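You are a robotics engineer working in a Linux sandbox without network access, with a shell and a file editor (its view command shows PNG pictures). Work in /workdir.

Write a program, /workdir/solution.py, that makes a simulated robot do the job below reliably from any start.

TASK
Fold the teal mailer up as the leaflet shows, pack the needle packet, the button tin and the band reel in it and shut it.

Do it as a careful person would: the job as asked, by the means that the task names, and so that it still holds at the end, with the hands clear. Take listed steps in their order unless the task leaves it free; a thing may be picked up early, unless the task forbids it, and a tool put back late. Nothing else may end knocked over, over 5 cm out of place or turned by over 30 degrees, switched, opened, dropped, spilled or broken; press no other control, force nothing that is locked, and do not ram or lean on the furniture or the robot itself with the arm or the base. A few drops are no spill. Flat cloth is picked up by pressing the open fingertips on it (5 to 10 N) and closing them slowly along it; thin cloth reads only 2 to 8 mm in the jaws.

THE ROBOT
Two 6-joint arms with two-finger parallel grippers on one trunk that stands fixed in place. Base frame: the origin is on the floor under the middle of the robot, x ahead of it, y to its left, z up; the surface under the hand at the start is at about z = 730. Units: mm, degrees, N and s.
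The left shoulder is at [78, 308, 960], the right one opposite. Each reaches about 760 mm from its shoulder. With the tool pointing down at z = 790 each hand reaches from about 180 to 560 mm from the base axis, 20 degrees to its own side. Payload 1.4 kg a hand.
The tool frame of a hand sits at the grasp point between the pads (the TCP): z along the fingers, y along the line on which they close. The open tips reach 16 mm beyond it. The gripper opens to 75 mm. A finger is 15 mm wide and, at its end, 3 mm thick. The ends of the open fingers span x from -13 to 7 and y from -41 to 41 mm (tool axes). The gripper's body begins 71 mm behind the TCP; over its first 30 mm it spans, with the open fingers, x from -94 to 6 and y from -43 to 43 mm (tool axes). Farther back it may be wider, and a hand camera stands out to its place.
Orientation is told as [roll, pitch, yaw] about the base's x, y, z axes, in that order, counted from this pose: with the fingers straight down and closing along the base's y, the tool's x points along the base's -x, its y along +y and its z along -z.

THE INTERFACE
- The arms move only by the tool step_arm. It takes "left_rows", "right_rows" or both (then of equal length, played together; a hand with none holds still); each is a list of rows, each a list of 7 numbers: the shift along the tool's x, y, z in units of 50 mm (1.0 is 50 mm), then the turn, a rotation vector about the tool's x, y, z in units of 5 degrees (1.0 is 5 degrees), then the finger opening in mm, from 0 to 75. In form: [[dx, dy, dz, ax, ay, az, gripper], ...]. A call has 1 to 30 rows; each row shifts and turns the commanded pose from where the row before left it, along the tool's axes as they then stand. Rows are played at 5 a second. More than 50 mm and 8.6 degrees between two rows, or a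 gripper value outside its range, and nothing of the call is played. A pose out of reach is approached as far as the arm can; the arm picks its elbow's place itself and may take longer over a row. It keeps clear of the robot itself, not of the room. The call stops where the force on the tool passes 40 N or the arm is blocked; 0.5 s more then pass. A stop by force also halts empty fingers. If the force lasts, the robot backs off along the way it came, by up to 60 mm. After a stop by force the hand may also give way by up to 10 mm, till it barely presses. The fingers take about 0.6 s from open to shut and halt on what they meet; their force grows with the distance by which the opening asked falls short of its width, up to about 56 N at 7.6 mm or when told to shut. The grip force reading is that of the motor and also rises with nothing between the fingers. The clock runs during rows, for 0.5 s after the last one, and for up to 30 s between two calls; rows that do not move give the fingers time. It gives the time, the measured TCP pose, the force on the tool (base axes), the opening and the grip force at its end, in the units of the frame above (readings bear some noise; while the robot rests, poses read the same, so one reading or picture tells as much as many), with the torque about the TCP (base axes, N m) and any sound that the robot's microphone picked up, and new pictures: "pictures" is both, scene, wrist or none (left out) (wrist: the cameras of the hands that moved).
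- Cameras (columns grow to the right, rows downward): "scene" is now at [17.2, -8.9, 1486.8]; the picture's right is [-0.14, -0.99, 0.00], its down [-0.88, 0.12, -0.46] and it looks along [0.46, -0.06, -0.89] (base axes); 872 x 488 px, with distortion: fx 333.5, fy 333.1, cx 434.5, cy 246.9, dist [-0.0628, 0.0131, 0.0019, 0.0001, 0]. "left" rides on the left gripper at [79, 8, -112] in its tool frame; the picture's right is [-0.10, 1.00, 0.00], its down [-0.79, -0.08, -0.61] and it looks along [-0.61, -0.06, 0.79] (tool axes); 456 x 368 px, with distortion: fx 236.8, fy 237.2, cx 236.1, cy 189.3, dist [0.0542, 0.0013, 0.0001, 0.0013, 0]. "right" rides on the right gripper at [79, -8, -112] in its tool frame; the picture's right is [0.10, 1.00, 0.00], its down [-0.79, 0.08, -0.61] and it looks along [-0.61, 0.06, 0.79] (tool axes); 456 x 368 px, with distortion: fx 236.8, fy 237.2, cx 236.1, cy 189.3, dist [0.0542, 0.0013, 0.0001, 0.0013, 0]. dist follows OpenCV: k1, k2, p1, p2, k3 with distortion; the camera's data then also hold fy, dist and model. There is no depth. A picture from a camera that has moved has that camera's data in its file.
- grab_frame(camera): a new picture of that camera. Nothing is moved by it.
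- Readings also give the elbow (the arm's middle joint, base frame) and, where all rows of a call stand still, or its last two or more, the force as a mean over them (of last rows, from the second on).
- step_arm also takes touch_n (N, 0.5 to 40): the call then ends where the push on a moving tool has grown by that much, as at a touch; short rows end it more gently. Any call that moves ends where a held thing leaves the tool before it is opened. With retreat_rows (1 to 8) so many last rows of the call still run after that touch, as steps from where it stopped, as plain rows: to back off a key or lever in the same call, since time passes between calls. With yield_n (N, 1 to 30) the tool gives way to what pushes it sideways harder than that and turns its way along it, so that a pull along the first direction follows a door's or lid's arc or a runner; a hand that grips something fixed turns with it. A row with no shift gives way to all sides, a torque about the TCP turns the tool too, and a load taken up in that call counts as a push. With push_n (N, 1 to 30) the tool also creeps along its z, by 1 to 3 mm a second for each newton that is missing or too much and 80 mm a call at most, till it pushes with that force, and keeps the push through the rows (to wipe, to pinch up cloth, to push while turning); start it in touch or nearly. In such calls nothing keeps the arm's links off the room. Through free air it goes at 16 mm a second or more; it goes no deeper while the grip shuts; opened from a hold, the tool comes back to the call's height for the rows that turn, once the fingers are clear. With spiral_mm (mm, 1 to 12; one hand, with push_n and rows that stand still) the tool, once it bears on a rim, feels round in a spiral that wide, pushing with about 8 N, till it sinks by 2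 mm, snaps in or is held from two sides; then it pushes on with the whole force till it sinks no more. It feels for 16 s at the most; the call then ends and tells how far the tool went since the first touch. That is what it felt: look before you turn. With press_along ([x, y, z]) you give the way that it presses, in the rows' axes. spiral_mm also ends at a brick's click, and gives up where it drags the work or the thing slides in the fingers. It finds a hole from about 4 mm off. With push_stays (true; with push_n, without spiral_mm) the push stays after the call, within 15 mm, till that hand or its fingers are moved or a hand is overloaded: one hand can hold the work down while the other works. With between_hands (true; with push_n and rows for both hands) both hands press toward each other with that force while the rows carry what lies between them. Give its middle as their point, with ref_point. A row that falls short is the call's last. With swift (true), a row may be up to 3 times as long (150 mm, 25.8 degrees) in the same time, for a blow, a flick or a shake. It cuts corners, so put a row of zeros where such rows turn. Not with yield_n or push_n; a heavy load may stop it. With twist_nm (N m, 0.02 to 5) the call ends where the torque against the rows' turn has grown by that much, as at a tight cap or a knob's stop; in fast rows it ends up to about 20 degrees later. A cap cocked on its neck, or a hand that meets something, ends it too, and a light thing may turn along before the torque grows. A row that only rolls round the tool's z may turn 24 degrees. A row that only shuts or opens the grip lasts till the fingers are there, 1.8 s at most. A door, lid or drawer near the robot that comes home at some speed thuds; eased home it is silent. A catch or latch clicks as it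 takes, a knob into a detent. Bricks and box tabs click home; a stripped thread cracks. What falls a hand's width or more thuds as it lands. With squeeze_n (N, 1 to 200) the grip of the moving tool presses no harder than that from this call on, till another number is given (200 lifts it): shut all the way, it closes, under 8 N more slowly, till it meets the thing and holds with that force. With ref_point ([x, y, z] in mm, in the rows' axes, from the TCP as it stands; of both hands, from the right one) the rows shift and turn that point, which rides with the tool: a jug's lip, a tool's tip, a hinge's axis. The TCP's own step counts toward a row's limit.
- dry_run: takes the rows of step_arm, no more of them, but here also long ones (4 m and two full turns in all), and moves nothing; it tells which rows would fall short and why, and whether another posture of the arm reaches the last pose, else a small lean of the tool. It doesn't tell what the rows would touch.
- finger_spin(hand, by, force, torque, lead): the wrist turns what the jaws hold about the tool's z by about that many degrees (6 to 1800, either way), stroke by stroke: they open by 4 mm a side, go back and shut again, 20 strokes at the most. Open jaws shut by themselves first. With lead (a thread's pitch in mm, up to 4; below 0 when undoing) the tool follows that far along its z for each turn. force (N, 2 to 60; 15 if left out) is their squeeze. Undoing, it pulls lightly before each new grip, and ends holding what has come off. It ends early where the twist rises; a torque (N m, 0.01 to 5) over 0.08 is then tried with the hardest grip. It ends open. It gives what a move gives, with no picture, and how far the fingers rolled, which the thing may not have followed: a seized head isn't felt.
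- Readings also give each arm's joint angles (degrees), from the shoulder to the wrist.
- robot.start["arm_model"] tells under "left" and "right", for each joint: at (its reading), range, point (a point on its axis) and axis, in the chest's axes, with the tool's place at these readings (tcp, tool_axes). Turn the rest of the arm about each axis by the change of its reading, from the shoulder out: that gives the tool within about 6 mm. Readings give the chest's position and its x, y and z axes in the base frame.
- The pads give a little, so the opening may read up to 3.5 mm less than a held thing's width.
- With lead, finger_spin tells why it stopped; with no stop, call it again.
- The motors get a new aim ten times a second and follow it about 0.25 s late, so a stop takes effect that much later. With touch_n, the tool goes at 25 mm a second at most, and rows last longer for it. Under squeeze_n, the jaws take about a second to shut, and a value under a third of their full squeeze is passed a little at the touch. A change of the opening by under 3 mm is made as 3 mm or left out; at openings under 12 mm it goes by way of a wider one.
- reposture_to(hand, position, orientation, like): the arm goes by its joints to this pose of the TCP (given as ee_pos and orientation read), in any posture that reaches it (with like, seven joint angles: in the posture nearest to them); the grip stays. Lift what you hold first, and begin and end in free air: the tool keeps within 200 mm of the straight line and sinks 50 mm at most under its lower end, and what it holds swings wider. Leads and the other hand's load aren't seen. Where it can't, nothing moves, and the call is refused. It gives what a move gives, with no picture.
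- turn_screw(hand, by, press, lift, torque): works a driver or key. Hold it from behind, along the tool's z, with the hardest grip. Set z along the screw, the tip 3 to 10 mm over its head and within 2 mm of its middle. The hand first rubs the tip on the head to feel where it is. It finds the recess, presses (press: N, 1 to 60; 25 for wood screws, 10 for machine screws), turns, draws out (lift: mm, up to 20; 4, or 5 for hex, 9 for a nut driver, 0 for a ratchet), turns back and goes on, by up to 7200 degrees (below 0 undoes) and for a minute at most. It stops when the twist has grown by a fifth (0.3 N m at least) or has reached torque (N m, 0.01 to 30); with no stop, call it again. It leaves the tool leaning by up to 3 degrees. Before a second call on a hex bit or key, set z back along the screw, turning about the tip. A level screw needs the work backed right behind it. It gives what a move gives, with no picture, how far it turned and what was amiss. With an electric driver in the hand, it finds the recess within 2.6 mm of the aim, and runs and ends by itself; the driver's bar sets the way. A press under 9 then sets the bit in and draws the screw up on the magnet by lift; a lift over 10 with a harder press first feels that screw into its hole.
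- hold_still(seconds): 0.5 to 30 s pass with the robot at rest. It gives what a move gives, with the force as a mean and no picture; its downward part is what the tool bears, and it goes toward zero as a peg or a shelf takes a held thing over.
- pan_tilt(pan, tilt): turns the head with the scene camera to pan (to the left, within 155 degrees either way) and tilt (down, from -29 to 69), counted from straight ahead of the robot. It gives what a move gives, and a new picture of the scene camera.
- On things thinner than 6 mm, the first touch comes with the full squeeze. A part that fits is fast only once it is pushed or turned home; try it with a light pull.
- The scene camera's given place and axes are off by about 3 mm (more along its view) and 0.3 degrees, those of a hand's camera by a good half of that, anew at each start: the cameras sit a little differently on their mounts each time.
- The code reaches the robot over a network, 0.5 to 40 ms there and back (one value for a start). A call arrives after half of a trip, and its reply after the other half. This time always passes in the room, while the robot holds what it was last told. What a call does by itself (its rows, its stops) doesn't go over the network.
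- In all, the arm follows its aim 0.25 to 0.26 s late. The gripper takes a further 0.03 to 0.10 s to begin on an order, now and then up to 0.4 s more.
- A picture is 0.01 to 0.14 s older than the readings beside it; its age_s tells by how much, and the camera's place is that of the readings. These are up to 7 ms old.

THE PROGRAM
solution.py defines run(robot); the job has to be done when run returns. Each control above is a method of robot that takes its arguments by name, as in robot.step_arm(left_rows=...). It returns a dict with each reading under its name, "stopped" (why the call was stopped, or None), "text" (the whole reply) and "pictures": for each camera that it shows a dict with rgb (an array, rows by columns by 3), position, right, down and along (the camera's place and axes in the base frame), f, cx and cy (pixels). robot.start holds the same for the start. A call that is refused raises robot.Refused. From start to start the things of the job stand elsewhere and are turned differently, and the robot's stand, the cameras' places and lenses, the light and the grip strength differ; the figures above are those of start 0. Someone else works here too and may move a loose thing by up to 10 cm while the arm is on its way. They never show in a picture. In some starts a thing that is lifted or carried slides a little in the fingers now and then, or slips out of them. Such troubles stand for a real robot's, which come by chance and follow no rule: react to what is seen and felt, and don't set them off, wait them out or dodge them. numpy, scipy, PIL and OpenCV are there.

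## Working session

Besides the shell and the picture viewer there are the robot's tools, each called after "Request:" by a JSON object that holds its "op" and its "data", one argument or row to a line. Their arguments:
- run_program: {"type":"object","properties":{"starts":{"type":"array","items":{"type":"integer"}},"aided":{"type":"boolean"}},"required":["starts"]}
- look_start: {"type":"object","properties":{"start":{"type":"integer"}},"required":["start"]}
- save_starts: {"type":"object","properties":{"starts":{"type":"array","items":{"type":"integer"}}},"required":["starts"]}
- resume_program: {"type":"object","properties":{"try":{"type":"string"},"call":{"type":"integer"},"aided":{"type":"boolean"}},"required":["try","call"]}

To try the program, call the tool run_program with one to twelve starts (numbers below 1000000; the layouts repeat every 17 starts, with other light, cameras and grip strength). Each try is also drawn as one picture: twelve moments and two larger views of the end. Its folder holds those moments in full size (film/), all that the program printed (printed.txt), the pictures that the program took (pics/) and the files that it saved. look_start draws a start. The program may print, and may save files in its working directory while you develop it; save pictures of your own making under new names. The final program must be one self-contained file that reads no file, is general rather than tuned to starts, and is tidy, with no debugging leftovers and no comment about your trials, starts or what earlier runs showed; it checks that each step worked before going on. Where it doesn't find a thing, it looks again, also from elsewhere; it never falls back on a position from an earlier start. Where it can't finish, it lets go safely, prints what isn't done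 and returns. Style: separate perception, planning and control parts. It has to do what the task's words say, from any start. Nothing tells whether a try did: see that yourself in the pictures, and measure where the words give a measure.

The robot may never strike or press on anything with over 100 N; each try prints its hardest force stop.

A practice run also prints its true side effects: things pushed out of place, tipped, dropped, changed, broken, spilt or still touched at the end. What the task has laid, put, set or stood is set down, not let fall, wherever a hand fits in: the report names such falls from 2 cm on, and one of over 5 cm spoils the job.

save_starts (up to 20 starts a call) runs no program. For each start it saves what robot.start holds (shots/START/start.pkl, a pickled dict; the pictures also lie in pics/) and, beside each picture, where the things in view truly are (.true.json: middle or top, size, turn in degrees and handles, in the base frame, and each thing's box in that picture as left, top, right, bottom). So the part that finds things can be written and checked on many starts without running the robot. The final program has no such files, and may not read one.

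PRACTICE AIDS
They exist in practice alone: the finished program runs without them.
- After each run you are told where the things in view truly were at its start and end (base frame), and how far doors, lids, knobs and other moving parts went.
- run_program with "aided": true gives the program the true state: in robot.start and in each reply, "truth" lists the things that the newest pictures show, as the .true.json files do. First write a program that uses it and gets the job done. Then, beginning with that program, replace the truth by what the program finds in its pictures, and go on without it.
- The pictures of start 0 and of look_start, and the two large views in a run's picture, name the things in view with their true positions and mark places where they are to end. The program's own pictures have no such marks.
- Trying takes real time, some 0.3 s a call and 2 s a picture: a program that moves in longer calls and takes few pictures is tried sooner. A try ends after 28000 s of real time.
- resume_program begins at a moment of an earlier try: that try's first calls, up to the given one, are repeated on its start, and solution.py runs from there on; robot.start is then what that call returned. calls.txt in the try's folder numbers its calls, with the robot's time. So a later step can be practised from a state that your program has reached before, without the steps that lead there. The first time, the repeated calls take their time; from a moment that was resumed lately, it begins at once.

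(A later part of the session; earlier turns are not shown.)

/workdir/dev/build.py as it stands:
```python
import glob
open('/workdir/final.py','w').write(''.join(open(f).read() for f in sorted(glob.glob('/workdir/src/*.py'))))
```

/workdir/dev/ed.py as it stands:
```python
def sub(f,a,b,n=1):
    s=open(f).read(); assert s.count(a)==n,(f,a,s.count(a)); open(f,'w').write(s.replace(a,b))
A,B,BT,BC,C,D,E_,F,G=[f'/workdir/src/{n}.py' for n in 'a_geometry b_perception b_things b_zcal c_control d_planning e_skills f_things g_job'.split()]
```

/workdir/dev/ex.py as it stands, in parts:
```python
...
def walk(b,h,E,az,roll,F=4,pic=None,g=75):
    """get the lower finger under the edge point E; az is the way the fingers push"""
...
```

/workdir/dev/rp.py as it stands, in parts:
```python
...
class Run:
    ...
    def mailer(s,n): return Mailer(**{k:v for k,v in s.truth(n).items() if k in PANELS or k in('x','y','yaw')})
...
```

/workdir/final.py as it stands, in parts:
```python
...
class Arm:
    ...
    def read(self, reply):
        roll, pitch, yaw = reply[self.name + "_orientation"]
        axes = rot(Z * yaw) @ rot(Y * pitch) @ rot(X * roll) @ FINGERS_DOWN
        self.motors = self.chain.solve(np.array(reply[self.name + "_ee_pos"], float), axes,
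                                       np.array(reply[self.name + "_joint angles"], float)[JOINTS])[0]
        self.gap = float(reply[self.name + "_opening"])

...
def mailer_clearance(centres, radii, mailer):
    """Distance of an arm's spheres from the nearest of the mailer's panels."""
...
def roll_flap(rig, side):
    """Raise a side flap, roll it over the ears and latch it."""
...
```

View /tmp/a.png

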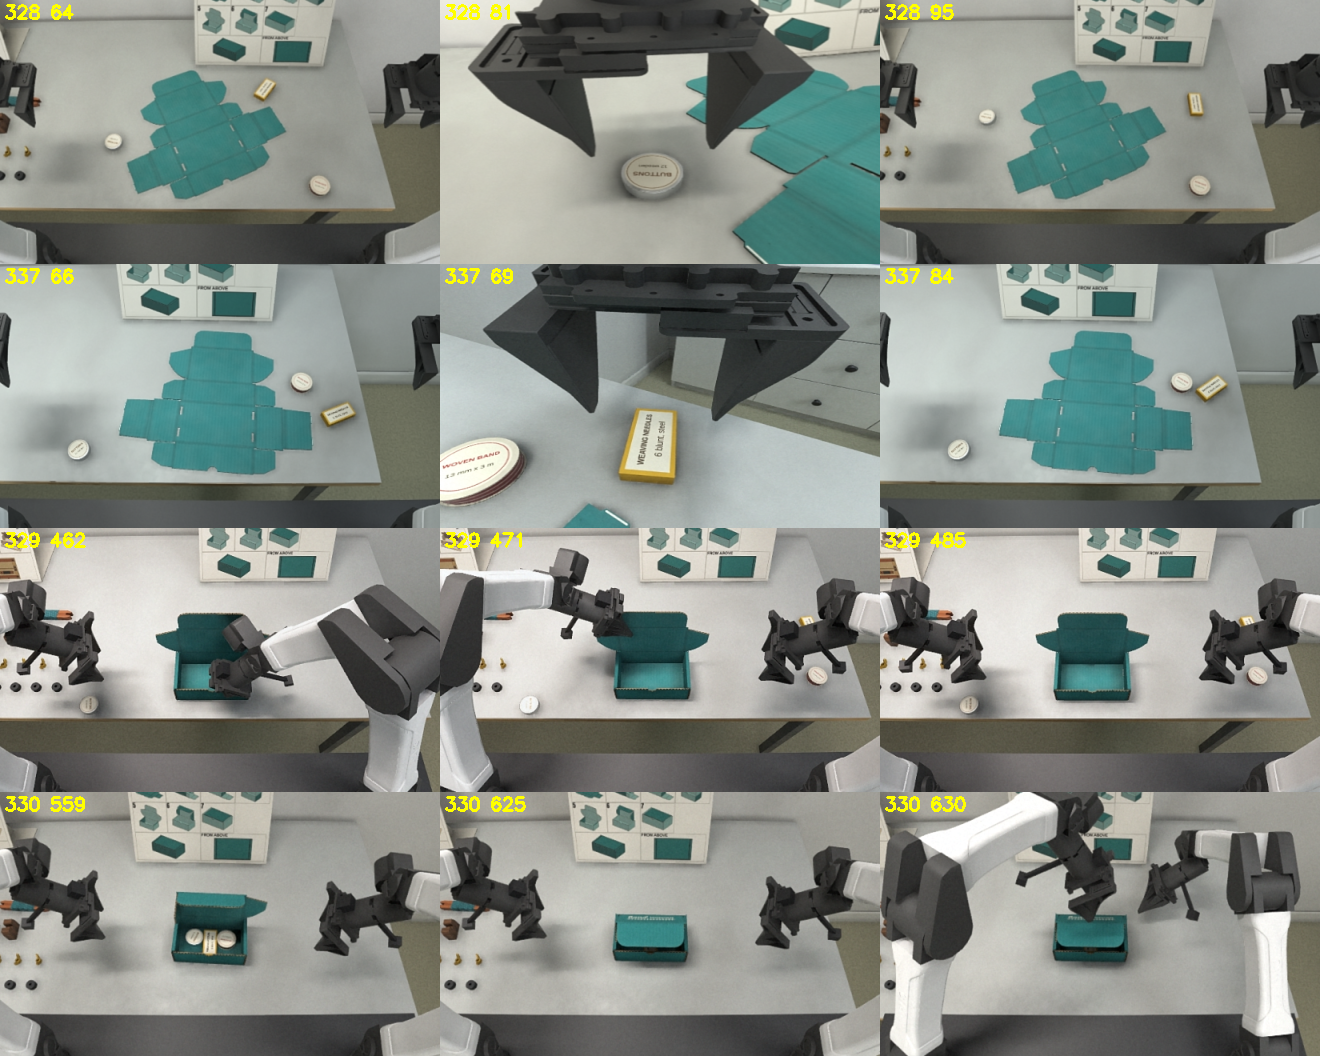

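```bash
cd /workdir; awk '$1>=385 && $1<=420 {printf "%s:%s:%s ",$1,$2,substr($4,1,2)}' runs/101_start329/calls.txt; echo; awk 'length>130 {print FILENAME":"FNR": "length}' final.py; awk 'length>130' final.py; python3 - <<'E'
import ast,re,collections
src=open('/workdir/final.py').read(); t=ast.parse(src)
names=collections.Counter(re.findall(r'[A-Za-z_]\w*',src))
for n in ast.walk(t):
    if isinstance(n,(ast.FunctionDef,ast.ClassDef)) and names[n.name]<2 and n.name!='run' and not n.name.startswith('__'): print('unused',n.name)
    if isinstance(n,ast.Assign):
        for x in ast.walk(n):
            if isinstance(x,ast.Name) and isinstance(x.ctx,ast.Store) and names[x.id]<2: print('unused',x.id)
E
```

```text
385:748.4:st 386:748.4:gr 387:750.3:st 388:751.5:st 389:753.4:st 390:753.5:gr 391:757.0:st 392:758.1:st 393:760.7:st 394:762.3:st 395:764.9:st 396:764.9:gr 397:767.2:st 398:768.2:st 399:769.7:st 400:771.2:st 401:772.8:st 402:773.8:st 403:774.7:st 404:776.8:st 405:779.7:st 406:780.9:st 407:782.1:st 408:783.2:st 409:783.7:st 410:786.4:st 411:787.8:st 412:789.3:st 413:790.9:st 414:794.7:st 415:795.5:re 416:796.2:re 417:799.8:st 418:799.8:gr 419:799.9:gr 420:800.0:gr 
final.py:1324: 132
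final.py:2352: 131
    if rig.mailer["back"] > 45 and min(mailer_clearance(centres, radii, rig.mailer), mailer_clearance(*above, rig.mailer)) < margin:
                       (-side, functools.partial(hold_lid, back=90)), lambda rig, side, _: roll_flap(rig, side), range(3), "sides")
```

```bash
cd /workdir/dev; python3 - <<'E'
from ed import *
sub(D,'''    if rig.mailer["back"] > 45 and min(mailer_clearance(centres, radii, rig.mailer), mailer_clearance(*above, rig.mailer)) < margin:
''','''    if rig.mailer["back"] > 45 and min(mailer_clearance(*s, rig.mailer) for s in ((centres, radii), above)) < margin:
''')
sub(G,'''                       (-side, functools.partial(hold_lid, back=90)), lambda rig, side, _: roll_flap(rig, side), range(3), "sides")
''','''                       (-side, functools.partial(hold_lid, back=90)),
                       lambda rig, side, _: roll_flap(rig, side), range(3), "sides")
''')
E
cd /workdir; python3 dev/build.py; python3 dev/stub2.py 0 14 4 | head -1; cp final.py solution.py; cp final.py dev/solution_102.py; diff dev/solution_101.py solution.py | wc -l; python3 -c "import solution"
```

```text
4 410 850; 
9
```

Request:
{"op": "run_program", "data": {
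  "starts": [340,341,342,343,344,70345,512346,8347,901348,33349,250350,777351],
  "aided": false
}}

```text
start 340: the program ran to its end; ended at 1154 s after 613 calls; force stops 0; side effects: none; picture: runs/102_start340/film.png
truly, at the start (base frame, mm): teal mailer middle [361.0, -40.0, 731.0], turned -114.0 degrees; needle packet middle [279.0, -385.0, 738.0], turned 75.0 degrees; teal mailer inside top [364.0, -41.0, 733.0], turned -114.0 degrees; button tin middle [325.0, 289.0, 738.0], turned -62.0 degrees; band reel middle [420.0, -286.0, 738.0], turned 69.0 degrees; wing nut middle [335.0, 466.0, 739.0], turned 16.0 degrees; wing nut middle [335.0, 524.0, 739.0], turned 4.0 degrees; heddle block middle [425.0, 565.0, 751.0], turned -84.0 degrees; frame riser middle [265.0, 466.0, 737.0], turned 90.0 degrees; frame riser middle [265.0, 524.0, 737.0], turned 90.0 degrees; wing nut middle [335.0, 582.0, 739.0], turned -8.0 degrees; frame riser middle [265.0, 582.0, 737.0], turned 90.0 degrees; heddle block middle [425.0, 630.0, 751.0], turned -96.0 degrees; wound shuttle middle [510.0, 555.0, 739.0], turned -93.0 degrees; teal mailer right inner wall middle [280.0, -216.0, 731.0], turned to 0.0 degrees (shut 90.0, open 0.0); teal mailer right wall top middle [295.0, -185.0, 731.0], turned to 0.0 degrees (shut 90.0, open 0.0)
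truly, at the end (base frame, mm): teal mailer middle [379.0, 1.0, 731.0], turned -92.0 degrees; wing nut middle [335.0, 466.0, 739.0], turned 16.0 degrees; frame riser middle [265.0, 466.0, 737.0], turned 90.0 degrees; wing nut middle [335.0, 524.0, 739.0], turned 4.0 degrees; frame riser middle [265.0, 524.0, 737.0], turned 90.0 degrees; heddle block middle [425.0, 565.0, 751.0], turned -84.0 degrees; wing nut middle [335.0, 582.0, 739.0], turned -8.0 degrees; frame riser middle [265.0, 582.0, 737.0], turned 90.0 degrees; wound shuttle middle [510.0, 555.0, 739.0], turned -93.0 degrees; heddle block middle [425.0, 630.0, 751.0], turned -96.0 degrees; teal mailer right wall top middle [375.0, -90.0, 795.0], turned to 82.2 degrees (shut 90.0, open 0.0); teal mailer left wall top middle [382.0, 91.0, 795.0], turned to 80.6 degrees (shut 90.0, open 0.0); teal mailer right outer wall middle [375.0, -93.0, 763.0], turned to 89.6 degrees (shut 90.0, open 0.0); teal mailer left outer wall middle [383.0, 94.0, 763.0], turned to 89.6 degrees (shut 90.0, open 0.0); teal mailer right inner wall middle [375.0, -86.0, 764.0], turned to 97.1 degrees (shut 90.0, open 0.0); teal mailer left inner wall middle [382.0, 87.0, 765.0], turned to 98.7 degrees (shut 90.0, open 0.0)
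truly, parts that move: teal mailer right inner wall turns from 90 (shut) to 0 (open) degrees: 0 at the start, 0 to 107.2 on the way, 97.1 at the end; teal mailer right wall top turns from 90 (shut) to 0 (open) degrees: 0 at the start, -0.8 to 98.1 on the way, 82.2 at the end; teal mailer right back ear turns from 90 (shut) to 0 (open) degrees: 0 at the start, -27.6 to 140.7 on the way, 89.5 at the end; teal mailer left back ear turns from 90 (shut) to 0 (open) degrees: 0 at the start, -27.6 to 143.5 on the way, 89.5 at the end; teal mailer left lid wing turns from 90 (shut) to 0 (open) degrees: 0 at the start, 0 to 150.9 on the way, 89.4 at the end; teal mailer back wall turns from 90 (shut) to 0 (open) degrees: -0 at the start, -0 to 148.4 on the way, 91 at the end; teal mailer lid turns from 90 (shut) to 0 (open) degrees: -0 at the start, -1.1 to 91.5 on the way, 91.5 at the end; teal mailer left outer wall turns from 90 (shut) to 0 (open) degrees: -0 at the start, -0.1 to 90.4 on the way, 89.6 at the end
The mailer is folded, packed and shut.

start 341: the program ran to its end; ended at 1223 s after 666 calls; force stops 0; side effects: none; picture: runs/102_start341/film.png
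truly, at the start (base frame, mm): teal mailer middle [434.0, -9.0, 731.0], turned -9.0 degrees; needle packet middle [430.0, -194.0, 738.0], turned 24.0 degrees; teal mailer inside top [435.0, -5.0, 733.0], turned -9.0 degrees; button tin middle [486.0, 353.0, 738.0], turned -67.0 degrees; band reel middle [370.0, -304.0, 738.0], turned -153.0 degrees; teal mailer left lid wing middle [356.0, 174.0, 731.0], turned to 0.0 degrees (shut 90.0, open 0.0); teal mailer left back ear middle [335.0, 91.0, 731.0], turned to 0.0 degrees (shut 90.0, open 0.0); teal mailer front wall middle [421.0, -94.0, 731.0], turned to 0.0 degrees (shut 90.0, open 0.0); teal mailer left front ear middle [309.0, -75.0, 731.0], turned to -0.0 degrees (shut 90.0, open 0.0); teal mailer lid middle [460.0, 158.0, 731.0], turned to -0.0 degrees (shut 90.0, open 0.0); teal mailer back wall middle [447.0, 75.0, 731.0], turned to -0.0 degrees (shut 90.0, open 0.0); teal mailer tuck flap middle [472.0, 237.0, 731.0], turned to -0.0 degrees (shut 90.0, open 0.0); teal mailer left outer wall middle [311.0, 10.0, 731.0], turned to -0.0 degrees (shut 90.0, open 0.0); teal mailer left wall top middle [276.0, 15.0, 731.0], turned to -0.0 degrees (shut 90.0, open 0.0); teal mailer right front ear middle [534.0, -110.0, 731.0], turned to -0.0 degrees (shut 90.0, open 0.0); teal mailer left inner wall middle [242.0, 20.0, 731.0], turned to -0.0 degrees (shut 90.0, open 0.0)
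truly, at the end (base frame, mm): frame riser middle [315.0, 616.0, 737.0], turned 90.0 degrees; wing nut middle [385.0, 616.0, 739.0], turned 16.0 degrees; teal mailer right wall top middle [374.0, -92.0, 795.0], turned to 81.8 degrees (shut 90.0, open 0.0); frame riser middle [315.0, 674.0, 737.0], turned 90.0 degrees; wing nut middle [385.0, 674.0, 739.0], turned 4.0 degrees; teal mailer left wall top middle [383.0, 88.0, 795.0], turned to 80.2 degrees (shut 90.0, open 0.0); teal mailer right outer wall middle [374.0, -96.0, 763.0], turned to 89.6 degrees (shut 90.0, open 0.0); teal mailer right inner wall middle [374.0, -89.0, 765.0], turned to 97.4 degrees (shut 90.0, open 0.0); teal mailer left outer wall middle [384.0, 91.0, 763.0], turned to 89.6 degrees (shut 90.0, open 0.0); teal mailer left inner wall middle [383.0, 84.0, 765.0], turned to 99.0 degrees (shut 90.0, open 0.0); heddle block middle [475.0, 715.0, 751.0], turned -84.0 degrees; wing nut middle [385.0, 732.0, 739.0], turned -8.0 degrees; teal mailer lid middle [379.0, -2.0, 792.0], turned to 91.3 degrees (shut 90.0, open 0.0)
truly, parts that move: teal mailer left lid wing turns from 90 (shut) to 0 (open) degrees: 0 at the start, 0 to 160.5 on the way, 95.7 at the end; teal mailer left back ear turns from 90 (shut) to 0 (open) degrees: 0 at the start, -31.4 to 141.3 on the way, 89.5 at the end; teal mailer front wall turns from 90 (shut) to 0 (open) degrees: 0 at the start, 0 to 150.9 on the way, 89.2 at the end; teal mailer left front ear turns from 90 (shut) to 0 (open) degrees: -0 at the start, -33.7 to 146.7 on the way, 89.5 at the end; teal mailer lid turns from 90 (shut) to 0 (open) degrees: -0 at the start, -1.6 to 91.3 on the way, 91.3 at the end; teal mailer back wall turns from 90 (shut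) to 0 (open) degrees: -0 at the start, -0 to 149.8 on the way, 91.2 at the end; teal mailer tuck flap turns from 90 (shut) to 0 (open) degrees: -0 at the start, -1.8 to 125.2 on the way, 88.3 at the end; teal mailer left outer wall turns from 90 (shut) to 0 (open) degrees: -0 at the start, -3.4 to 90.4 on the way, 89.6 at the end
The mailer is folded, packed and shut.

start 342: the program ran to its end; ended at 1129 s after 606 calls; force stops 0; side effects: none; picture: runs/102_start342/film.png
truly, at the start (base frame, mm): teal mailer middle [339.0, -37.0, 731.0], turned -79.0 degrees; needle packet middle [525.0, -409.0, 738.0], turned 55.0 degrees; teal mailer inside top [343.0, -37.0, 733.0], turned -79.0 degrees; button tin middle [419.0, 280.0, 738.0], turned 139.0 degrees; band reel middle [338.0, -358.0, 738.0], turned -151.0 degrees; teal mailer left front ear middle [235.0, 59.0, 731.0], turned to -0.0 degrees (shut 90.0, open 0.0); teal mailer left outer wall middle [316.0, 86.0, 731.0], turned to -0.0 degrees (shut 90.0, open 0.0); teal mailer left wall top middle [310.0, 120.0, 731.0], turned to 0.0 degrees (shut 90.0, open 0.0); teal mailer front wall middle [255.0, -53.0, 731.0], turned to 0.0 degrees (shut 90.0, open 0.0); teal mailer left inner wall middle [303.0, 154.0, 731.0], turned to 0.0 degrees (shut 90.0, open 0.0); teal mailer right inner wall middle [374.0, -228.0, 731.0], turned to 0.0 degrees (shut 90.0, open 0.0); teal mailer left back ear middle [401.0, 90.0, 731.0], turned to 0.0 degrees (shut 90.0, open 0.0); teal mailer right wall top middle [368.0, -194.0, 731.0], turned to 0.0 degrees (shut 90.0, open 0.0); teal mailer back wall middle [423.0, -22.0, 731.0], turned to -0.0 degrees (shut 90.0, open 0.0); teal mailer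 right front ear middle [277.0, -164.0, 731.0], turned to -0.0 degrees (shut 90.0, open 0.0); teal mailer right outer wall middle [362.0, -160.0, 731.0], turned to -0.0 degrees (shut 90.0, open 0.0)
truly, at the end (base frame, mm): frame riser middle [315.0, 516.0, 737.0], turned 90.0 degrees; wing nut middle [385.0, 516.0, 739.0], turned 16.0 degrees; frame riser middle [315.0, 574.0, 737.0], turned 90.0 degrees; wing nut middle [385.0, 574.0, 739.0], turned 4.0 degrees; frame riser middle [315.0, 632.0, 737.0], turned 90.0 degrees; wing nut middle [385.0, 632.0, 739.0], turned -8.0 degrees; heddle block middle [475.0, 615.0, 751.0], turned -84.0 degrees; teal mailer right wall top middle [379.0, -95.0, 795.0], turned to 83.0 degrees (shut 90.0, open 0.0); teal mailer left wall top middle [384.0, 85.0, 795.0], turned to 81.4 degrees (shut 90.0, open 0.0); teal mailer right outer wall middle [379.0, -98.0, 763.0], turned to 89.6 degrees (shut 90.0, open 0.0); teal mailer right inner wall middle [379.0, -91.0, 764.0], turned to 96.3 degrees (shut 90.0, open 0.0); teal mailer right lid wing middle [381.0, -87.0, 769.0], turned to 89.6 degrees (shut 90.0, open 0.0); teal mailer left outer wall middle [384.0, 89.0, 763.0], turned to 89.6 degrees (shut 90.0, open 0.0); wound shuttle middle [560.0, 605.0, 739.0], turned -93.0 degrees; heddle block middle [475.0, 680.0, 751.0], turned -96.0 degrees; teal mailer left inner wall middle [384.0, 82.0, 765.0], turned to 97.9 degrees (shut 90.0, open 0.0)
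truly, parts that move: teal mailer left front ear turns from 90 (shut) to 0 (open) degrees: -0 at the start, -31.4 to 149.9 on the way, 89.5 at the end; teal mailer left outer wall turns from 90 (shut) to 0 (open) degrees: -0 at the start, -2.9 to 90.4 on the way, 89.6 at the end; teal mailer left wall top turns from 90 (shut) to 0 (open) degrees: 0 at the start, -0.8 to 98.2 on the way, 81.4 at the end; teal mailer front wall turns from 90 (shut) to 0 (open) degrees: 0 at the start, 0 to 150.2 on the way, 89.2 at the end; teal mailer left inner wall turns from 90 (shut) to 0 (open) degrees: 0 at the start, 0 to 109.2 on the way, 97.9 at the end; teal mailer right inner wall turns from 90 (shut) to 0 (open) degrees: 0 at the start, 0 to 107.2 on the way, 96.3 at the end; teal mailer left back ear turns from 90 (shut) to 0 (open) degrees: 0 at the start, -26.8 to 140 on the way, 89.5 at the end; teal mailer right wall top turns from 90 (shut) to 0 (open) degrees: 0 at the start, -0.9 to 98.2 on the way, 83 at the end
The mailer is folded, packed and shut.

start 343: the program ran to its end; ended at 1133 s after 610 calls; force stops 0; side effects: none; picture: runs/102_start343/film.png
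truly, at the start (base frame, mm): teal mailer middle [383.0, 81.0, 731.0], turned -59.0 degrees; needle packet middle [554.0, -309.0, 738.0], turned -90.0 degrees; teal mailer inside top [387.0, 83.0, 733.0], turned -59.0 degrees; button tin middle [416.0, 369.0, 738.0], turned 20.0 degrees; band reel middle [426.0, -190.0, 738.0], turned 31.0 degrees; teal mailer right front ear middle [369.0, -60.0, 731.0], turned to -0.0 degrees (shut 90.0, open 0.0); teal mailer left front ear middle [253.0, 136.0, 731.0], turned to -0.0 degrees (shut 90.0, open 0.0); teal mailer left outer wall middle [320.0, 188.0, 731.0], turned to -0.0 degrees (shut 90.0, open 0.0); teal mailer front wall middle [310.0, 37.0, 731.0], turned to 0.0 degrees (shut 90.0, open 0.0); teal mailer left wall top middle [302.0, 218.0, 731.0], turned to 0.0 degrees (shut 90.0, open 0.0); teal mailer left inner wall middle [284.0, 248.0, 731.0], turned to 0.0 degrees (shut 90.0, open 0.0); teal mailer left back ear middle [398.0, 222.0, 731.0], turned to 0.0 degrees (shut 90.0, open 0.0); teal mailer right outer wall middle [447.0, -27.0, 731.0], turned to -0.0 degrees (shut 90.0, open 0.0); teal mailer back wall middle [457.0, 125.0, 731.0], turned to -0.0 degrees (shut 90.0, open 0.0); teal mailer right wall top middle [465.0, -57.0, 731.0], turned to 0.0 degrees (shut 90.0, open 0.0); teal mailer right inner wall middle [482.0, -86.0, 731.0], turned to 0.0 degrees (shut 90.0, open 0.0)
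truly, at the end (base frame, mm): frame riser middle [315.0, 566.0, 737.0], turned 90.0 degrees; wing nut middle [385.0, 566.0, 739.0], turned 16.0 degrees; frame riser middle [315.0, 624.0, 737.0], turned 90.0 degrees; wing nut middle [385.0, 624.0, 739.0], turned 4.0 degrees; teal mailer right wall top middle [372.0, -91.0, 795.0], turned to 80.7 degrees (shut 90.0, open 0.0); teal mailer left wall top middle [374.0, 90.0, 795.0], turned to 81.1 degrees (shut 90.0, open 0.0); frame riser middle [315.0, 682.0, 737.0], turned 90.0 degrees; wing nut middle [385.0, 682.0, 739.0], turned -8.0 degrees; heddle block middle [475.0, 665.0, 751.0], turned -84.0 degrees; teal mailer right outer wall middle [372.0, -94.0, 763.0], turned to 89.6 degrees (shut 90.0, open 0.0); teal mailer left outer wall middle [374.0, 93.0, 763.0], turned to 89.6 degrees (shut 90.0, open 0.0); teal mailer right inner wall middle [372.0, -87.0, 765.0], turned to 98.5 degrees (shut 90.0, open 0.0); teal mailer left inner wall middle [374.0, 86.0, 765.0], turned to 98.1 degrees (shut 90.0, open 0.0); wound shuttle middle [560.0, 655.0, 739.0], turned -93.0 degrees; heddle block middle [475.0, 730.0, 751.0], turned -96.0 degrees; teal mailer lid middle [373.0, 0.0, 792.0], turned to 91.3 degrees (shut 90.0, open 0.0)
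truly, parts that move: teal mailer right front ear turns from 90 (shut) to 0 (open) degrees: -0 at the start, -31.6 to 147 on the way, 89.5 at the end; teal mailer left front ear turns from 90 (shut) to 0 (open) degrees: -0 at the start, -31.6 to 148.6 on the way, 89.5 at the end; teal mailer left outer wall turns from 90 (shut) to 0 (open) degrees: -0 at the start, -2.4 to 90.4 on the way, 89.6 at the end; teal mailer front wall turns from 90 (shut) to 0 (open) degrees: 0 at the start, 0 to 150.3 on the way, 89.2 at the end; teal mailer left wall top turns from 90 (shut) to 0 (open) degrees: 0 at the start, -0.8 to 98.1 on the way, 81.1 at the end; teal mailer left inner wall turns from 90 (shut) to 0 (open) degrees: 0 at the start, 0 to 109.2 on the way, 98.1 at the end; teal mailer left back ear turns from 90 (shut) to 0 (open) degrees: 0 at the start, -22.7 to 141.9 on the way, 89.5 at the end; teal mailer right outer wall turns from 90 (shut) to 0 (open) degrees: -0 at the start, -0.8 to 90.4 on the way, 89.6 at the end
The mailer is folded, packed and shut.

start 344: the program ran to its end; ended at 1187 s after 644 calls; force stops 0; side effects: none; picture: runs/102_start344/film.png
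truly, at the start (base frame, mm): teal mailer middle [330.0, -22.0, 731.0], turned -107.0 degrees; needle packet middle [533.0, -307.0, 738.0], turned 104.0 degrees; teal mailer inside top [334.0, -23.0, 733.0], turned -107.0 degrees; button tin middle [312.0, 326.0, 738.0], turned 47.0 degrees; band reel middle [325.0, -375.0, 738.0], turned 74.0 degrees; teal mailer front wall middle [248.0, 3.0, 731.0], turned to 0.0 degrees (shut 90.0, open 0.0); teal mailer left front ear middle [282.0, 111.0, 731.0], turned to -0.0 degrees (shut 90.0, open 0.0); teal mailer left outer wall middle [366.0, 97.0, 731.0], turned to -0.0 degrees (shut 90.0, open 0.0); teal mailer right inner wall middle [273.0, -208.0, 731.0], turned to 0.0 degrees (shut 90.0, open 0.0); teal mailer left wall top middle [376.0, 131.0, 731.0], turned to 0.0 degrees (shut 90.0, open 0.0); teal mailer right wall top middle [283.0, -175.0, 731.0], turned to 0.0 degrees (shut 90.0, open 0.0); teal mailer right outer wall middle [293.0, -142.0, 731.0], turned to -0.0 degrees (shut 90.0, open 0.0); teal mailer right back ear middle [377.0, -156.0, 731.0], turned to 0.0 degrees (shut 90.0, open 0.0); teal mailer right front ear middle [216.0, -107.0, 731.0], turned to -0.0 degrees (shut 90.0, open 0.0); teal mailer left inner wall middle [386.0, 163.0, 731.0], turned to 0.0 degrees (shut 90.0, open 0.0); teal mailer back wall middle [412.0, -47.0, 731.0], turned to -0.0 degrees (shut 90.0, open 0.0)
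truly, at the end (base frame, mm): wing nut middle [285.0, 516.0, 739.0], turned 16.0 degrees; frame riser middle [215.0, 516.0, 737.0], turned 90.0 degrees; wing nut middle [285.0, 574.0, 739.0], turned 4.0 degrees; heddle block middle [375.0, 615.0, 751.0], turned -84.0 degrees; frame riser middle [215.0, 574.0, 737.0], turned 90.0 degrees; wing nut middle [285.0, 632.0, 739.0], turned -8.0 degrees; wound shuttle middle [460.0, 605.0, 739.0], turned -93.0 degrees; teal mailer right wall top middle [372.0, -94.0, 795.0], turned to 80.4 degrees (shut 90.0, open 0.0); heddle block middle [375.0, 680.0, 751.0], turned -96.0 degrees; teal mailer left wall top middle [375.0, 86.0, 795.0], turned to 82.2 degrees (shut 90.0, open 0.0); teal mailer right outer wall middle [372.0, -97.0, 763.0], turned to 89.6 degrees (shut 90.0, open 0.0); teal mailer right inner wall middle [372.0, -90.0, 765.0], turned to 98.9 degrees (shut 90.0, open 0.0); teal mailer left outer wall middle [375.0, 90.0, 763.0], turned to 89.6 degrees (shut 90.0, open 0.0); teal mailer left inner wall middle [375.0, 83.0, 764.0], turned to 97.1 degrees (shut 90.0, open 0.0); teal mailer lid middle [374.0, -4.0, 792.0], turned to 91.3 degrees (shut 90.0, open 0.0); teal mailer front wall middle [319.0, -3.0, 763.0], turned to 89.2 degrees (shut 90.0, open 0.0)
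truly, parts that move: teal mailer front wall turns from 90 (shut) to 0 (open) degrees: 0 at the start, 0 to 148.5 on the way, 89.2 at the end; teal mailer left front ear turns from 90 (shut) to 0 (open) degrees: -0 at the start, -26.7 to 146.5 on the way, 89.5 at the end; teal mailer left outer wall turns from 90 (shut) to 0 (open) degrees: -0 at the start, -0 to 90.4 on the way, 89.6 at the end; teal mailer right inner wall turns from 90 (shut) to 0 (open) degrees: 0 at the start, 0 to 110.2 on the way, 98.9 at the end; teal mailer left wall top turns from 90 (shut) to 0 (open) degrees: 0 at the start, -0.8 to 98.5 on the way, 82.2 at the end; teal mailer right wall top turns from 90 (shut) to 0 (open) degrees: 0 at the start, -0.7 to 98.1 on the way, 80.4 at the end; teal mailer right outer wall turns from 90 (shut) to 0 (open) degrees: -0 at the start, -2.6 to 90.4 on the way, 89.6 at the end; teal mailer right back ear turns from 90 (shut) to 0 (open) degrees: 0 at the start, -41.9 to 141.8 on the way, 89.5 at the end
stopped in row 2 (right hand): the held thing left the tool; the commanded pose is now the measured one; trying again
the packet is no longer where it was; trying again
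The mailer is folded, packed and shut.

start 70345: the program ran to its end; ended at 1163 s after 612 calls; force stops 0; side effects: none; picture: runs/102_start70345/film.png
truly, at the start (base frame, mm): teal mailer middle [475.0, 53.0, 731.0], turned 1.0 degrees; needle packet middle [546.0, -286.0, 738.0], turned 44.0 degrees; teal mailer inside top [475.0, 57.0, 733.0], turned 1.0 degrees; button tin middle [342.0, 334.0, 738.0], turned 12.0 degrees; band reel middle [366.0, -197.0, 738.0], turned -151.0 degrees; teal mailer left back ear middle [360.0, 136.0, 731.0], turned to 0.0 degrees (shut 90.0, open 0.0); teal mailer left lid wing middle [368.0, 222.0, 731.0], turned to 0.0 degrees (shut 90.0, open 0.0); teal mailer left outer wall middle [350.0, 52.0, 731.0], turned to -0.0 degrees (shut 90.0, open 0.0); teal mailer back wall middle [474.0, 139.0, 731.0], turned to -0.0 degrees (shut 90.0, open 0.0); teal mailer lid middle [473.0, 223.0, 731.0], turned to -0.0 degrees (shut 90.0, open 0.0); teal mailer left wall top middle [315.0, 52.0, 731.0], turned to 0.0 degrees (shut 90.0, open 0.0); teal mailer left inner wall middle [281.0, 51.0, 731.0], turned to 0.0 degrees (shut 90.0, open 0.0); teal mailer left front ear middle [362.0, -32.0, 731.0], turned to -0.0 degrees (shut 90.0, open 0.0); teal mailer tuck flap middle [472.0, 303.0, 731.0], turned to -0.0 degrees (shut 90.0, open 0.0); teal mailer front wall middle [476.0, -32.0, 731.0], turned to 0.0 degrees (shut 90.0, open 0.0); teal mailer right lid wing middle [578.0, 224.0, 731.0], turned to 0.0 degrees (shut 90.0, open 0.0)
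truly, at the end (base frame, mm): frame riser middle [315.0, 566.0, 737.0], turned 90.0 degrees; wing nut middle [385.0, 566.0, 739.0], turned 16.0 degrees; frame riser middle [315.0, 624.0, 737.0], turned 90.0 degrees; wing nut middle [385.0, 624.0, 739.0], turned 4.0 degrees; teal mailer left wall top middle [378.0, 91.0, 795.0], turned to 81.7 degrees (shut 90.0, open 0.0); teal mailer right wall top middle [376.0, -89.0, 795.0], turned to 82.4 degrees (shut 90.0, open 0.0); frame riser middle [315.0, 682.0, 737.0], turned 90.0 degrees; wing nut middle [385.0, 682.0, 739.0], turned -8.0 degrees; teal mailer left outer wall middle [378.0, 94.0, 763.0], turned to 89.6 degrees (shut 90.0, open 0.0); heddle block middle [475.0, 665.0, 751.0], turned -84.0 degrees; teal mailer right outer wall middle [375.0, -93.0, 763.0], turned to 89.6 degrees (shut 90.0, open 0.0); teal mailer left inner wall middle [378.0, 87.0, 765.0], turned to 97.5 degrees (shut 90.0, open 0.0); teal mailer right inner wall middle [376.0, -86.0, 764.0], turned to 96.9 degrees (shut 90.0, open 0.0); wound shuttle middle [560.0, 655.0, 739.0], turned -93.0 degrees; heddle block middle [475.0, 730.0, 751.0], turned -96.0 degrees; teal mailer lid middle [377.0, 1.0, 792.0], turned to 91.3 degrees (shut 90.0, open 0.0)
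truly, parts that move: teal mailer left back ear turns from 90 (shut) to 0 (open) degrees: 0 at the start, -16.9 to 144.6 on the way, 89.5 at the end; teal mailer left lid wing turns from 90 (shut) to 0 (open) degrees: 0 at the start, 0 to 150.4 on the way, 89.1 at the end; teal mailer left outer wall turns from 90 (shut) to 0 (open) degrees: -0 at the start, -2.3 to 90.4 on the way, 89.6 at the end; teal mailer back wall turns from 90 (shut) to 0 (open) degrees: -0 at the start, -0.1 to 144.1 on the way, 91.2 at the end; teal mailer lid turns from 90 (shut) to 0 (open) degrees: -0 at the start, -1.5 to 91.3 on the way, 91.3 at the end; teal mailer left wall top turns from 90 (shut) to 0 (open) degrees: 0 at the start, -0.8 to 95.7 on the way, 81.7 at the end; teal mailer left inner wall turns from 90 (shut) to 0 (open) degrees: 0 at the start, 0 to 108.2 on the way, 97.5 at the end; teal mailer left front ear turns from 90 (shut) to 0 (open) degrees: -0 at the start, -30.4 to 147.1 on the way, 89.5 at the end
The mailer is folded, packed and shut.

start 512346: the program ran to its end; ended at 1117 s after 592 calls; force stops 0; side effects: none; picture: runs/102_start512346/film.png
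truly, at the start (base frame, mm): teal mailer middle [361.0, -40.0, 731.0], turned -114.0 degrees; needle packet middle [279.0, -385.0, 738.0], turned 75.0 degrees; teal mailer inside top [364.0, -41.0, 733.0], turned -114.0 degrees; button tin middle [325.0, 289.0, 738.0], turned -62.0 degrees; band reel middle [420.0, -286.0, 738.0], turned 69.0 degrees; teal mailer front wall middle [283.0, -4.0, 731.0], turned to 0.0 degrees (shut 90.0, open 0.0); teal mailer right inner wall middle [280.0, -216.0, 731.0], turned to 0.0 degrees (shut 90.0, open 0.0); teal mailer right wall top middle [295.0, -185.0, 731.0], turned to 0.0 degrees (shut 90.0, open 0.0); teal mailer left front ear middle [331.0, 99.0, 731.0], turned to -0.0 degrees (shut 90.0, open 0.0); teal mailer right outer wall middle [309.0, -153.0, 731.0], turned to -0.0 degrees (shut 90.0, open 0.0); teal mailer right back ear middle [390.0, -178.0, 731.0], turned to 0.0 degrees (shut 90.0, open 0.0); teal mailer left outer wall middle [412.0, 74.0, 731.0], turned to -0.0 degrees (shut 90.0, open 0.0); teal mailer right front ear middle [237.0, -108.0, 731.0], turned to -0.0 degrees (shut 90.0, open 0.0); teal mailer left wall top middle [427.0, 106.0, 731.0], turned to 0.0 degrees (shut 90.0, open 0.0); teal mailer right lid wing middle [472.0, -205.0, 731.0], turned to 0.0 degrees (shut 90.0, open 0.0); teal mailer left inner wall middle [441.0, 137.0, 731.0], turned to 0.0 degrees (shut 90.0, open 0.0)
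truly, at the end (base frame, mm): wing nut middle [335.0, 466.0, 739.0], turned 16.0 degrees; frame riser middle [265.0, 466.0, 737.0], turned 90.0 degrees; wing nut middle [335.0, 524.0, 739.0], turned 4.0 degrees; frame riser middle [265.0, 524.0, 737.0], turned 90.0 degrees; heddle block middle [425.0, 565.0, 751.0], turned -84.0 degrees; wing nut middle [335.0, 582.0, 739.0], turned -8.0 degrees; frame riser middle [265.0, 582.0, 737.0], turned 90.0 degrees; wound shuttle middle [510.0, 555.0, 739.0], turned -93.0 degrees; heddle block middle [425.0, 630.0, 751.0], turned -96.0 degrees; teal mailer right wall top middle [375.0, -90.0, 795.0], turned to 81.1 degrees (shut 90.0, open 0.0); teal mailer left wall top middle [378.0, 91.0, 795.0], turned to 81.0 degrees (shut 90.0, open 0.0); teal mailer right outer wall middle [375.0, -93.0, 763.0], turned to 89.6 degrees (shut 90.0, open 0.0); teal mailer left outer wall middle [378.0, 94.0, 763.0], turned to 89.6 degrees (shut 90.0, open 0.0); teal mailer right inner wall middle [375.0, -86.0, 765.0], turned to 98.2 degrees (shut 90.0, open 0.0); teal mailer left inner wall middle [378.0, 87.0, 765.0], turned to 98.3 degrees (shut 90.0, open 0.0); teal mailer lid middle [377.0, 1.0, 792.0], turned to 91.5 degrees (shut 90.0, open 0.0)
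truly, parts that move: teal mailer front wall turns from 90 (shut) to 0 (open) degrees: 0 at the start, 0 to 148.9 on the way, 89.3 at the end; teal mailer right inner wall turns from 90 (shut) to 0 (open) degrees: 0 at the start, 0 to 109.5 on the way, 98.2 at the end; teal mailer right wall top turns from 90 (shut) to 0 (open) degrees: 0 at the start, -0.7 to 98 on the way, 81.1 at the end; teal mailer left front ear turns from 90 (shut) to 0 (open) degrees: -0 at the start, -27.3 to 148.1 on the way, 89.5 at the end; teal mailer right outer wall turns from 90 (shut) to 0 (open) degrees: -0 at the start, -2.6 to 90.4 on the way, 89.6 at the end; teal mailer right back ear turns from 90 (shut) to 0 (open) degrees: 0 at the start, -27 to 140.7 on the way, 89.5 at the end; teal mailer left outer wall turns from 90 (shut) to 0 (open) degrees: -0 at the start, -0.4 to 90.4 on the way, 89.6 at the end; teal mailer right front ear turns from 90 (shut) to 0 (open) degrees: -0 at the start, -27.3 to 147.3 on the way, 89.5 at the end
The mailer is folded, packed and shut.

start 8347: the program ran to its end; ended at 1123 s after 601 calls; force stops 0; side effects: none; picture: runs/102_start8347/film.png
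truly, at the start (base frame, mm): teal mailer middle [361.0, -40.0, 731.0], turned -114.0 degrees; needle packet middle [279.0, -385.0, 738.0], turned 75.0 degrees; teal mailer inside top [364.0, -41.0, 733.0], turned -114.0 degrees; button tin middle [325.0, 289.0, 738.0], turned -62.0 degrees; band reel middle [420.0, -286.0, 738.0], turned 69.0 degrees; teal mailer right inner wall middle [280.0, -216.0, 731.0], turned to 0.0 degrees (shut 90.0, open 0.0); teal mailer front wall middle [283.0, -4.0, 731.0], turned to 0.0 degrees (shut 90.0, open 0.0); teal mailer right wall top middle [295.0, -185.0, 731.0], turned to 0.0 degrees (shut 90.0, open 0.0); teal mailer left front ear middle [331.0, 99.0, 731.0], turned to -0.0 degrees (shut 90.0, open 0.0); teal mailer right outer wall middle [309.0, -153.0, 731.0], turned to -0.0 degrees (shut 90.0, open 0.0); teal mailer right back ear middle [390.0, -178.0, 731.0], turned to 0.0 degrees (shut 90.0, open 0.0); teal mailer left outer wall middle [412.0, 74.0, 731.0], turned to -0.0 degrees (shut 90.0, open 0.0); teal mailer right front ear middle [237.0, -108.0, 731.0], turned to -0.0 degrees (shut 90.0, open 0.0); teal mailer left wall top middle [427.0, 106.0, 731.0], turned to 0.0 degrees (shut 90.0, open 0.0); teal mailer right lid wing middle [472.0, -205.0, 731.0], turned to 0.0 degrees (shut 90.0, open 0.0); teal mailer left inner wall middle [441.0, 137.0, 731.0], turned to 0.0 degrees (shut 90.0, open 0.0)
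truly, at the end (base frame, mm): wing nut middle [335.0, 466.0, 739.0], turned 16.0 degrees; frame riser middle [265.0, 466.0, 737.0], turned 90.0 degrees; wing nut middle [335.0, 524.0, 739.0], turned 4.0 degrees; frame riser middle [265.0, 524.0, 737.0], turned 90.0 degrees; heddle block middle [425.0, 565.0, 751.0], turned -84.0 degrees; wing nut middle [335.0, 582.0, 739.0], turned -8.0 degrees; frame riser middle [265.0, 582.0, 737.0], turned 90.0 degrees; wound shuttle middle [510.0, 555.0, 739.0], turned -93.0 degrees; heddle block middle [425.0, 630.0, 751.0], turned -96.0 degrees; teal mailer left wall top middle [368.0, 94.0, 795.0], turned to 81.0 degrees (shut 90.0, open 0.0); teal mailer right wall top middle [368.0, -87.0, 795.0], turned to 81.6 degrees (shut 90.0, open 0.0); teal mailer left outer wall middle [368.0, 97.0, 763.0], turned to 89.6 degrees (shut 90.0, open 0.0); teal mailer right outer wall middle [368.0, -90.0, 763.0], turned to 89.6 degrees (shut 90.0, open 0.0); teal mailer left inner wall middle [368.0, 90.0, 765.0], turned to 98.3 degrees (shut 90.0, open 0.0); teal mailer right inner wall middle [368.0, -83.0, 765.0], turned to 97.7 degrees (shut 90.0, open 0.0); teal mailer lid middle [368.0, 4.0, 792.0], turned to 91.5 degrees (shut 90.0, open 0.0)
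truly, parts that move: teal mailer right inner wall turns from 90 (shut) to 0 (open) degrees: 0 at the start, 0 to 99.8 on the way, 97.7 at the end; teal mailer front wall turns from 90 (shut) to 0 (open) degrees: 0 at the start, 0 to 149.8 on the way, 89.3 at the end; teal mailer right wall top turns from 90 (shut) to 0 (open) degrees: 0 at the start, -0.8 to 98.2 on the way, 81.6 at the end; teal mailer left front ear turns from 90 (shut) to 0 (open) degrees: -0 at the start, -29.8 to 146.4 on the way, 89.5 at the end; teal mailer right outer wall turns from 90 (shut) to 0 (open) degrees: -0 at the start, -3.6 to 90.4 on the way, 89.6 at the end; teal mailer right back ear turns from 90 (shut) to 0 (open) degrees: 0 at the start, -28.8 to 142.8 on the way, 89.5 at the end; teal mailer left outer wall turns from 90 (shut) to 0 (open) degrees: -0 at the start, -0.1 to 90.4 on the way, 89.6 at the end; teal mailer right front ear turns from 90 (shut) to 0 (open) degrees: -0 at the start, -29.8 to 147.2 on the way, 89.5 at the end
The mailer is folded, packed and shut.

start 901348: the program ran to its end; ended at 1096 s after 608 calls; force stops 0; side effects: none; picture: runs/102_start901348/film.png
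truly, at the start (base frame, mm): teal mailer middle [282.0, -100.0, 731.0], turned -85.0 degrees; needle packet middle [429.0, -424.0, 738.0], turned 140.0 degrees; teal mailer inside top [286.0, -100.0, 733.0], turned -85.0 degrees; button tin middle [415.0, 138.0, 738.0], turned -82.0 degrees; band reel middle [437.0, -317.0, 738.0], turned -65.0 degrees; teal mailer right inner wall middle [298.0, -294.0, 731.0], turned to 0.0 degrees (shut 90.0, open 0.0); teal mailer right wall top middle [296.0, -260.0, 731.0], turned to 0.0 degrees (shut 90.0, open 0.0); teal mailer right outer wall middle [293.0, -225.0, 731.0], turned to -0.0 degrees (shut 90.0, open 0.0); teal mailer left outer wall middle [272.0, 24.0, 731.0], turned to -0.0 degrees (shut 90.0, open 0.0); teal mailer right front ear middle [208.0, -221.0, 731.0], turned to -0.0 degrees (shut 90.0, open 0.0); teal mailer left wall top middle [269.0, 59.0, 731.0], turned to 0.0 degrees (shut 90.0, open 0.0); teal mailer left front ear middle [189.0, 6.0, 731.0], turned to -0.0 degrees (shut 90.0, open 0.0); teal mailer left back ear middle [357.0, 20.0, 731.0], turned to 0.0 degrees (shut 90.0, open 0.0); teal mailer left inner wall middle [266.0, 93.0, 731.0], turned to 0.0 degrees (shut 90.0, open 0.0); teal mailer right back ear middle [376.0, -207.0, 731.0], turned to 0.0 degrees (shut 90.0, open 0.0); teal mailer front wall middle [197.0, -108.0, 731.0], turned to 0.0 degrees (shut 90.0, open 0.0)
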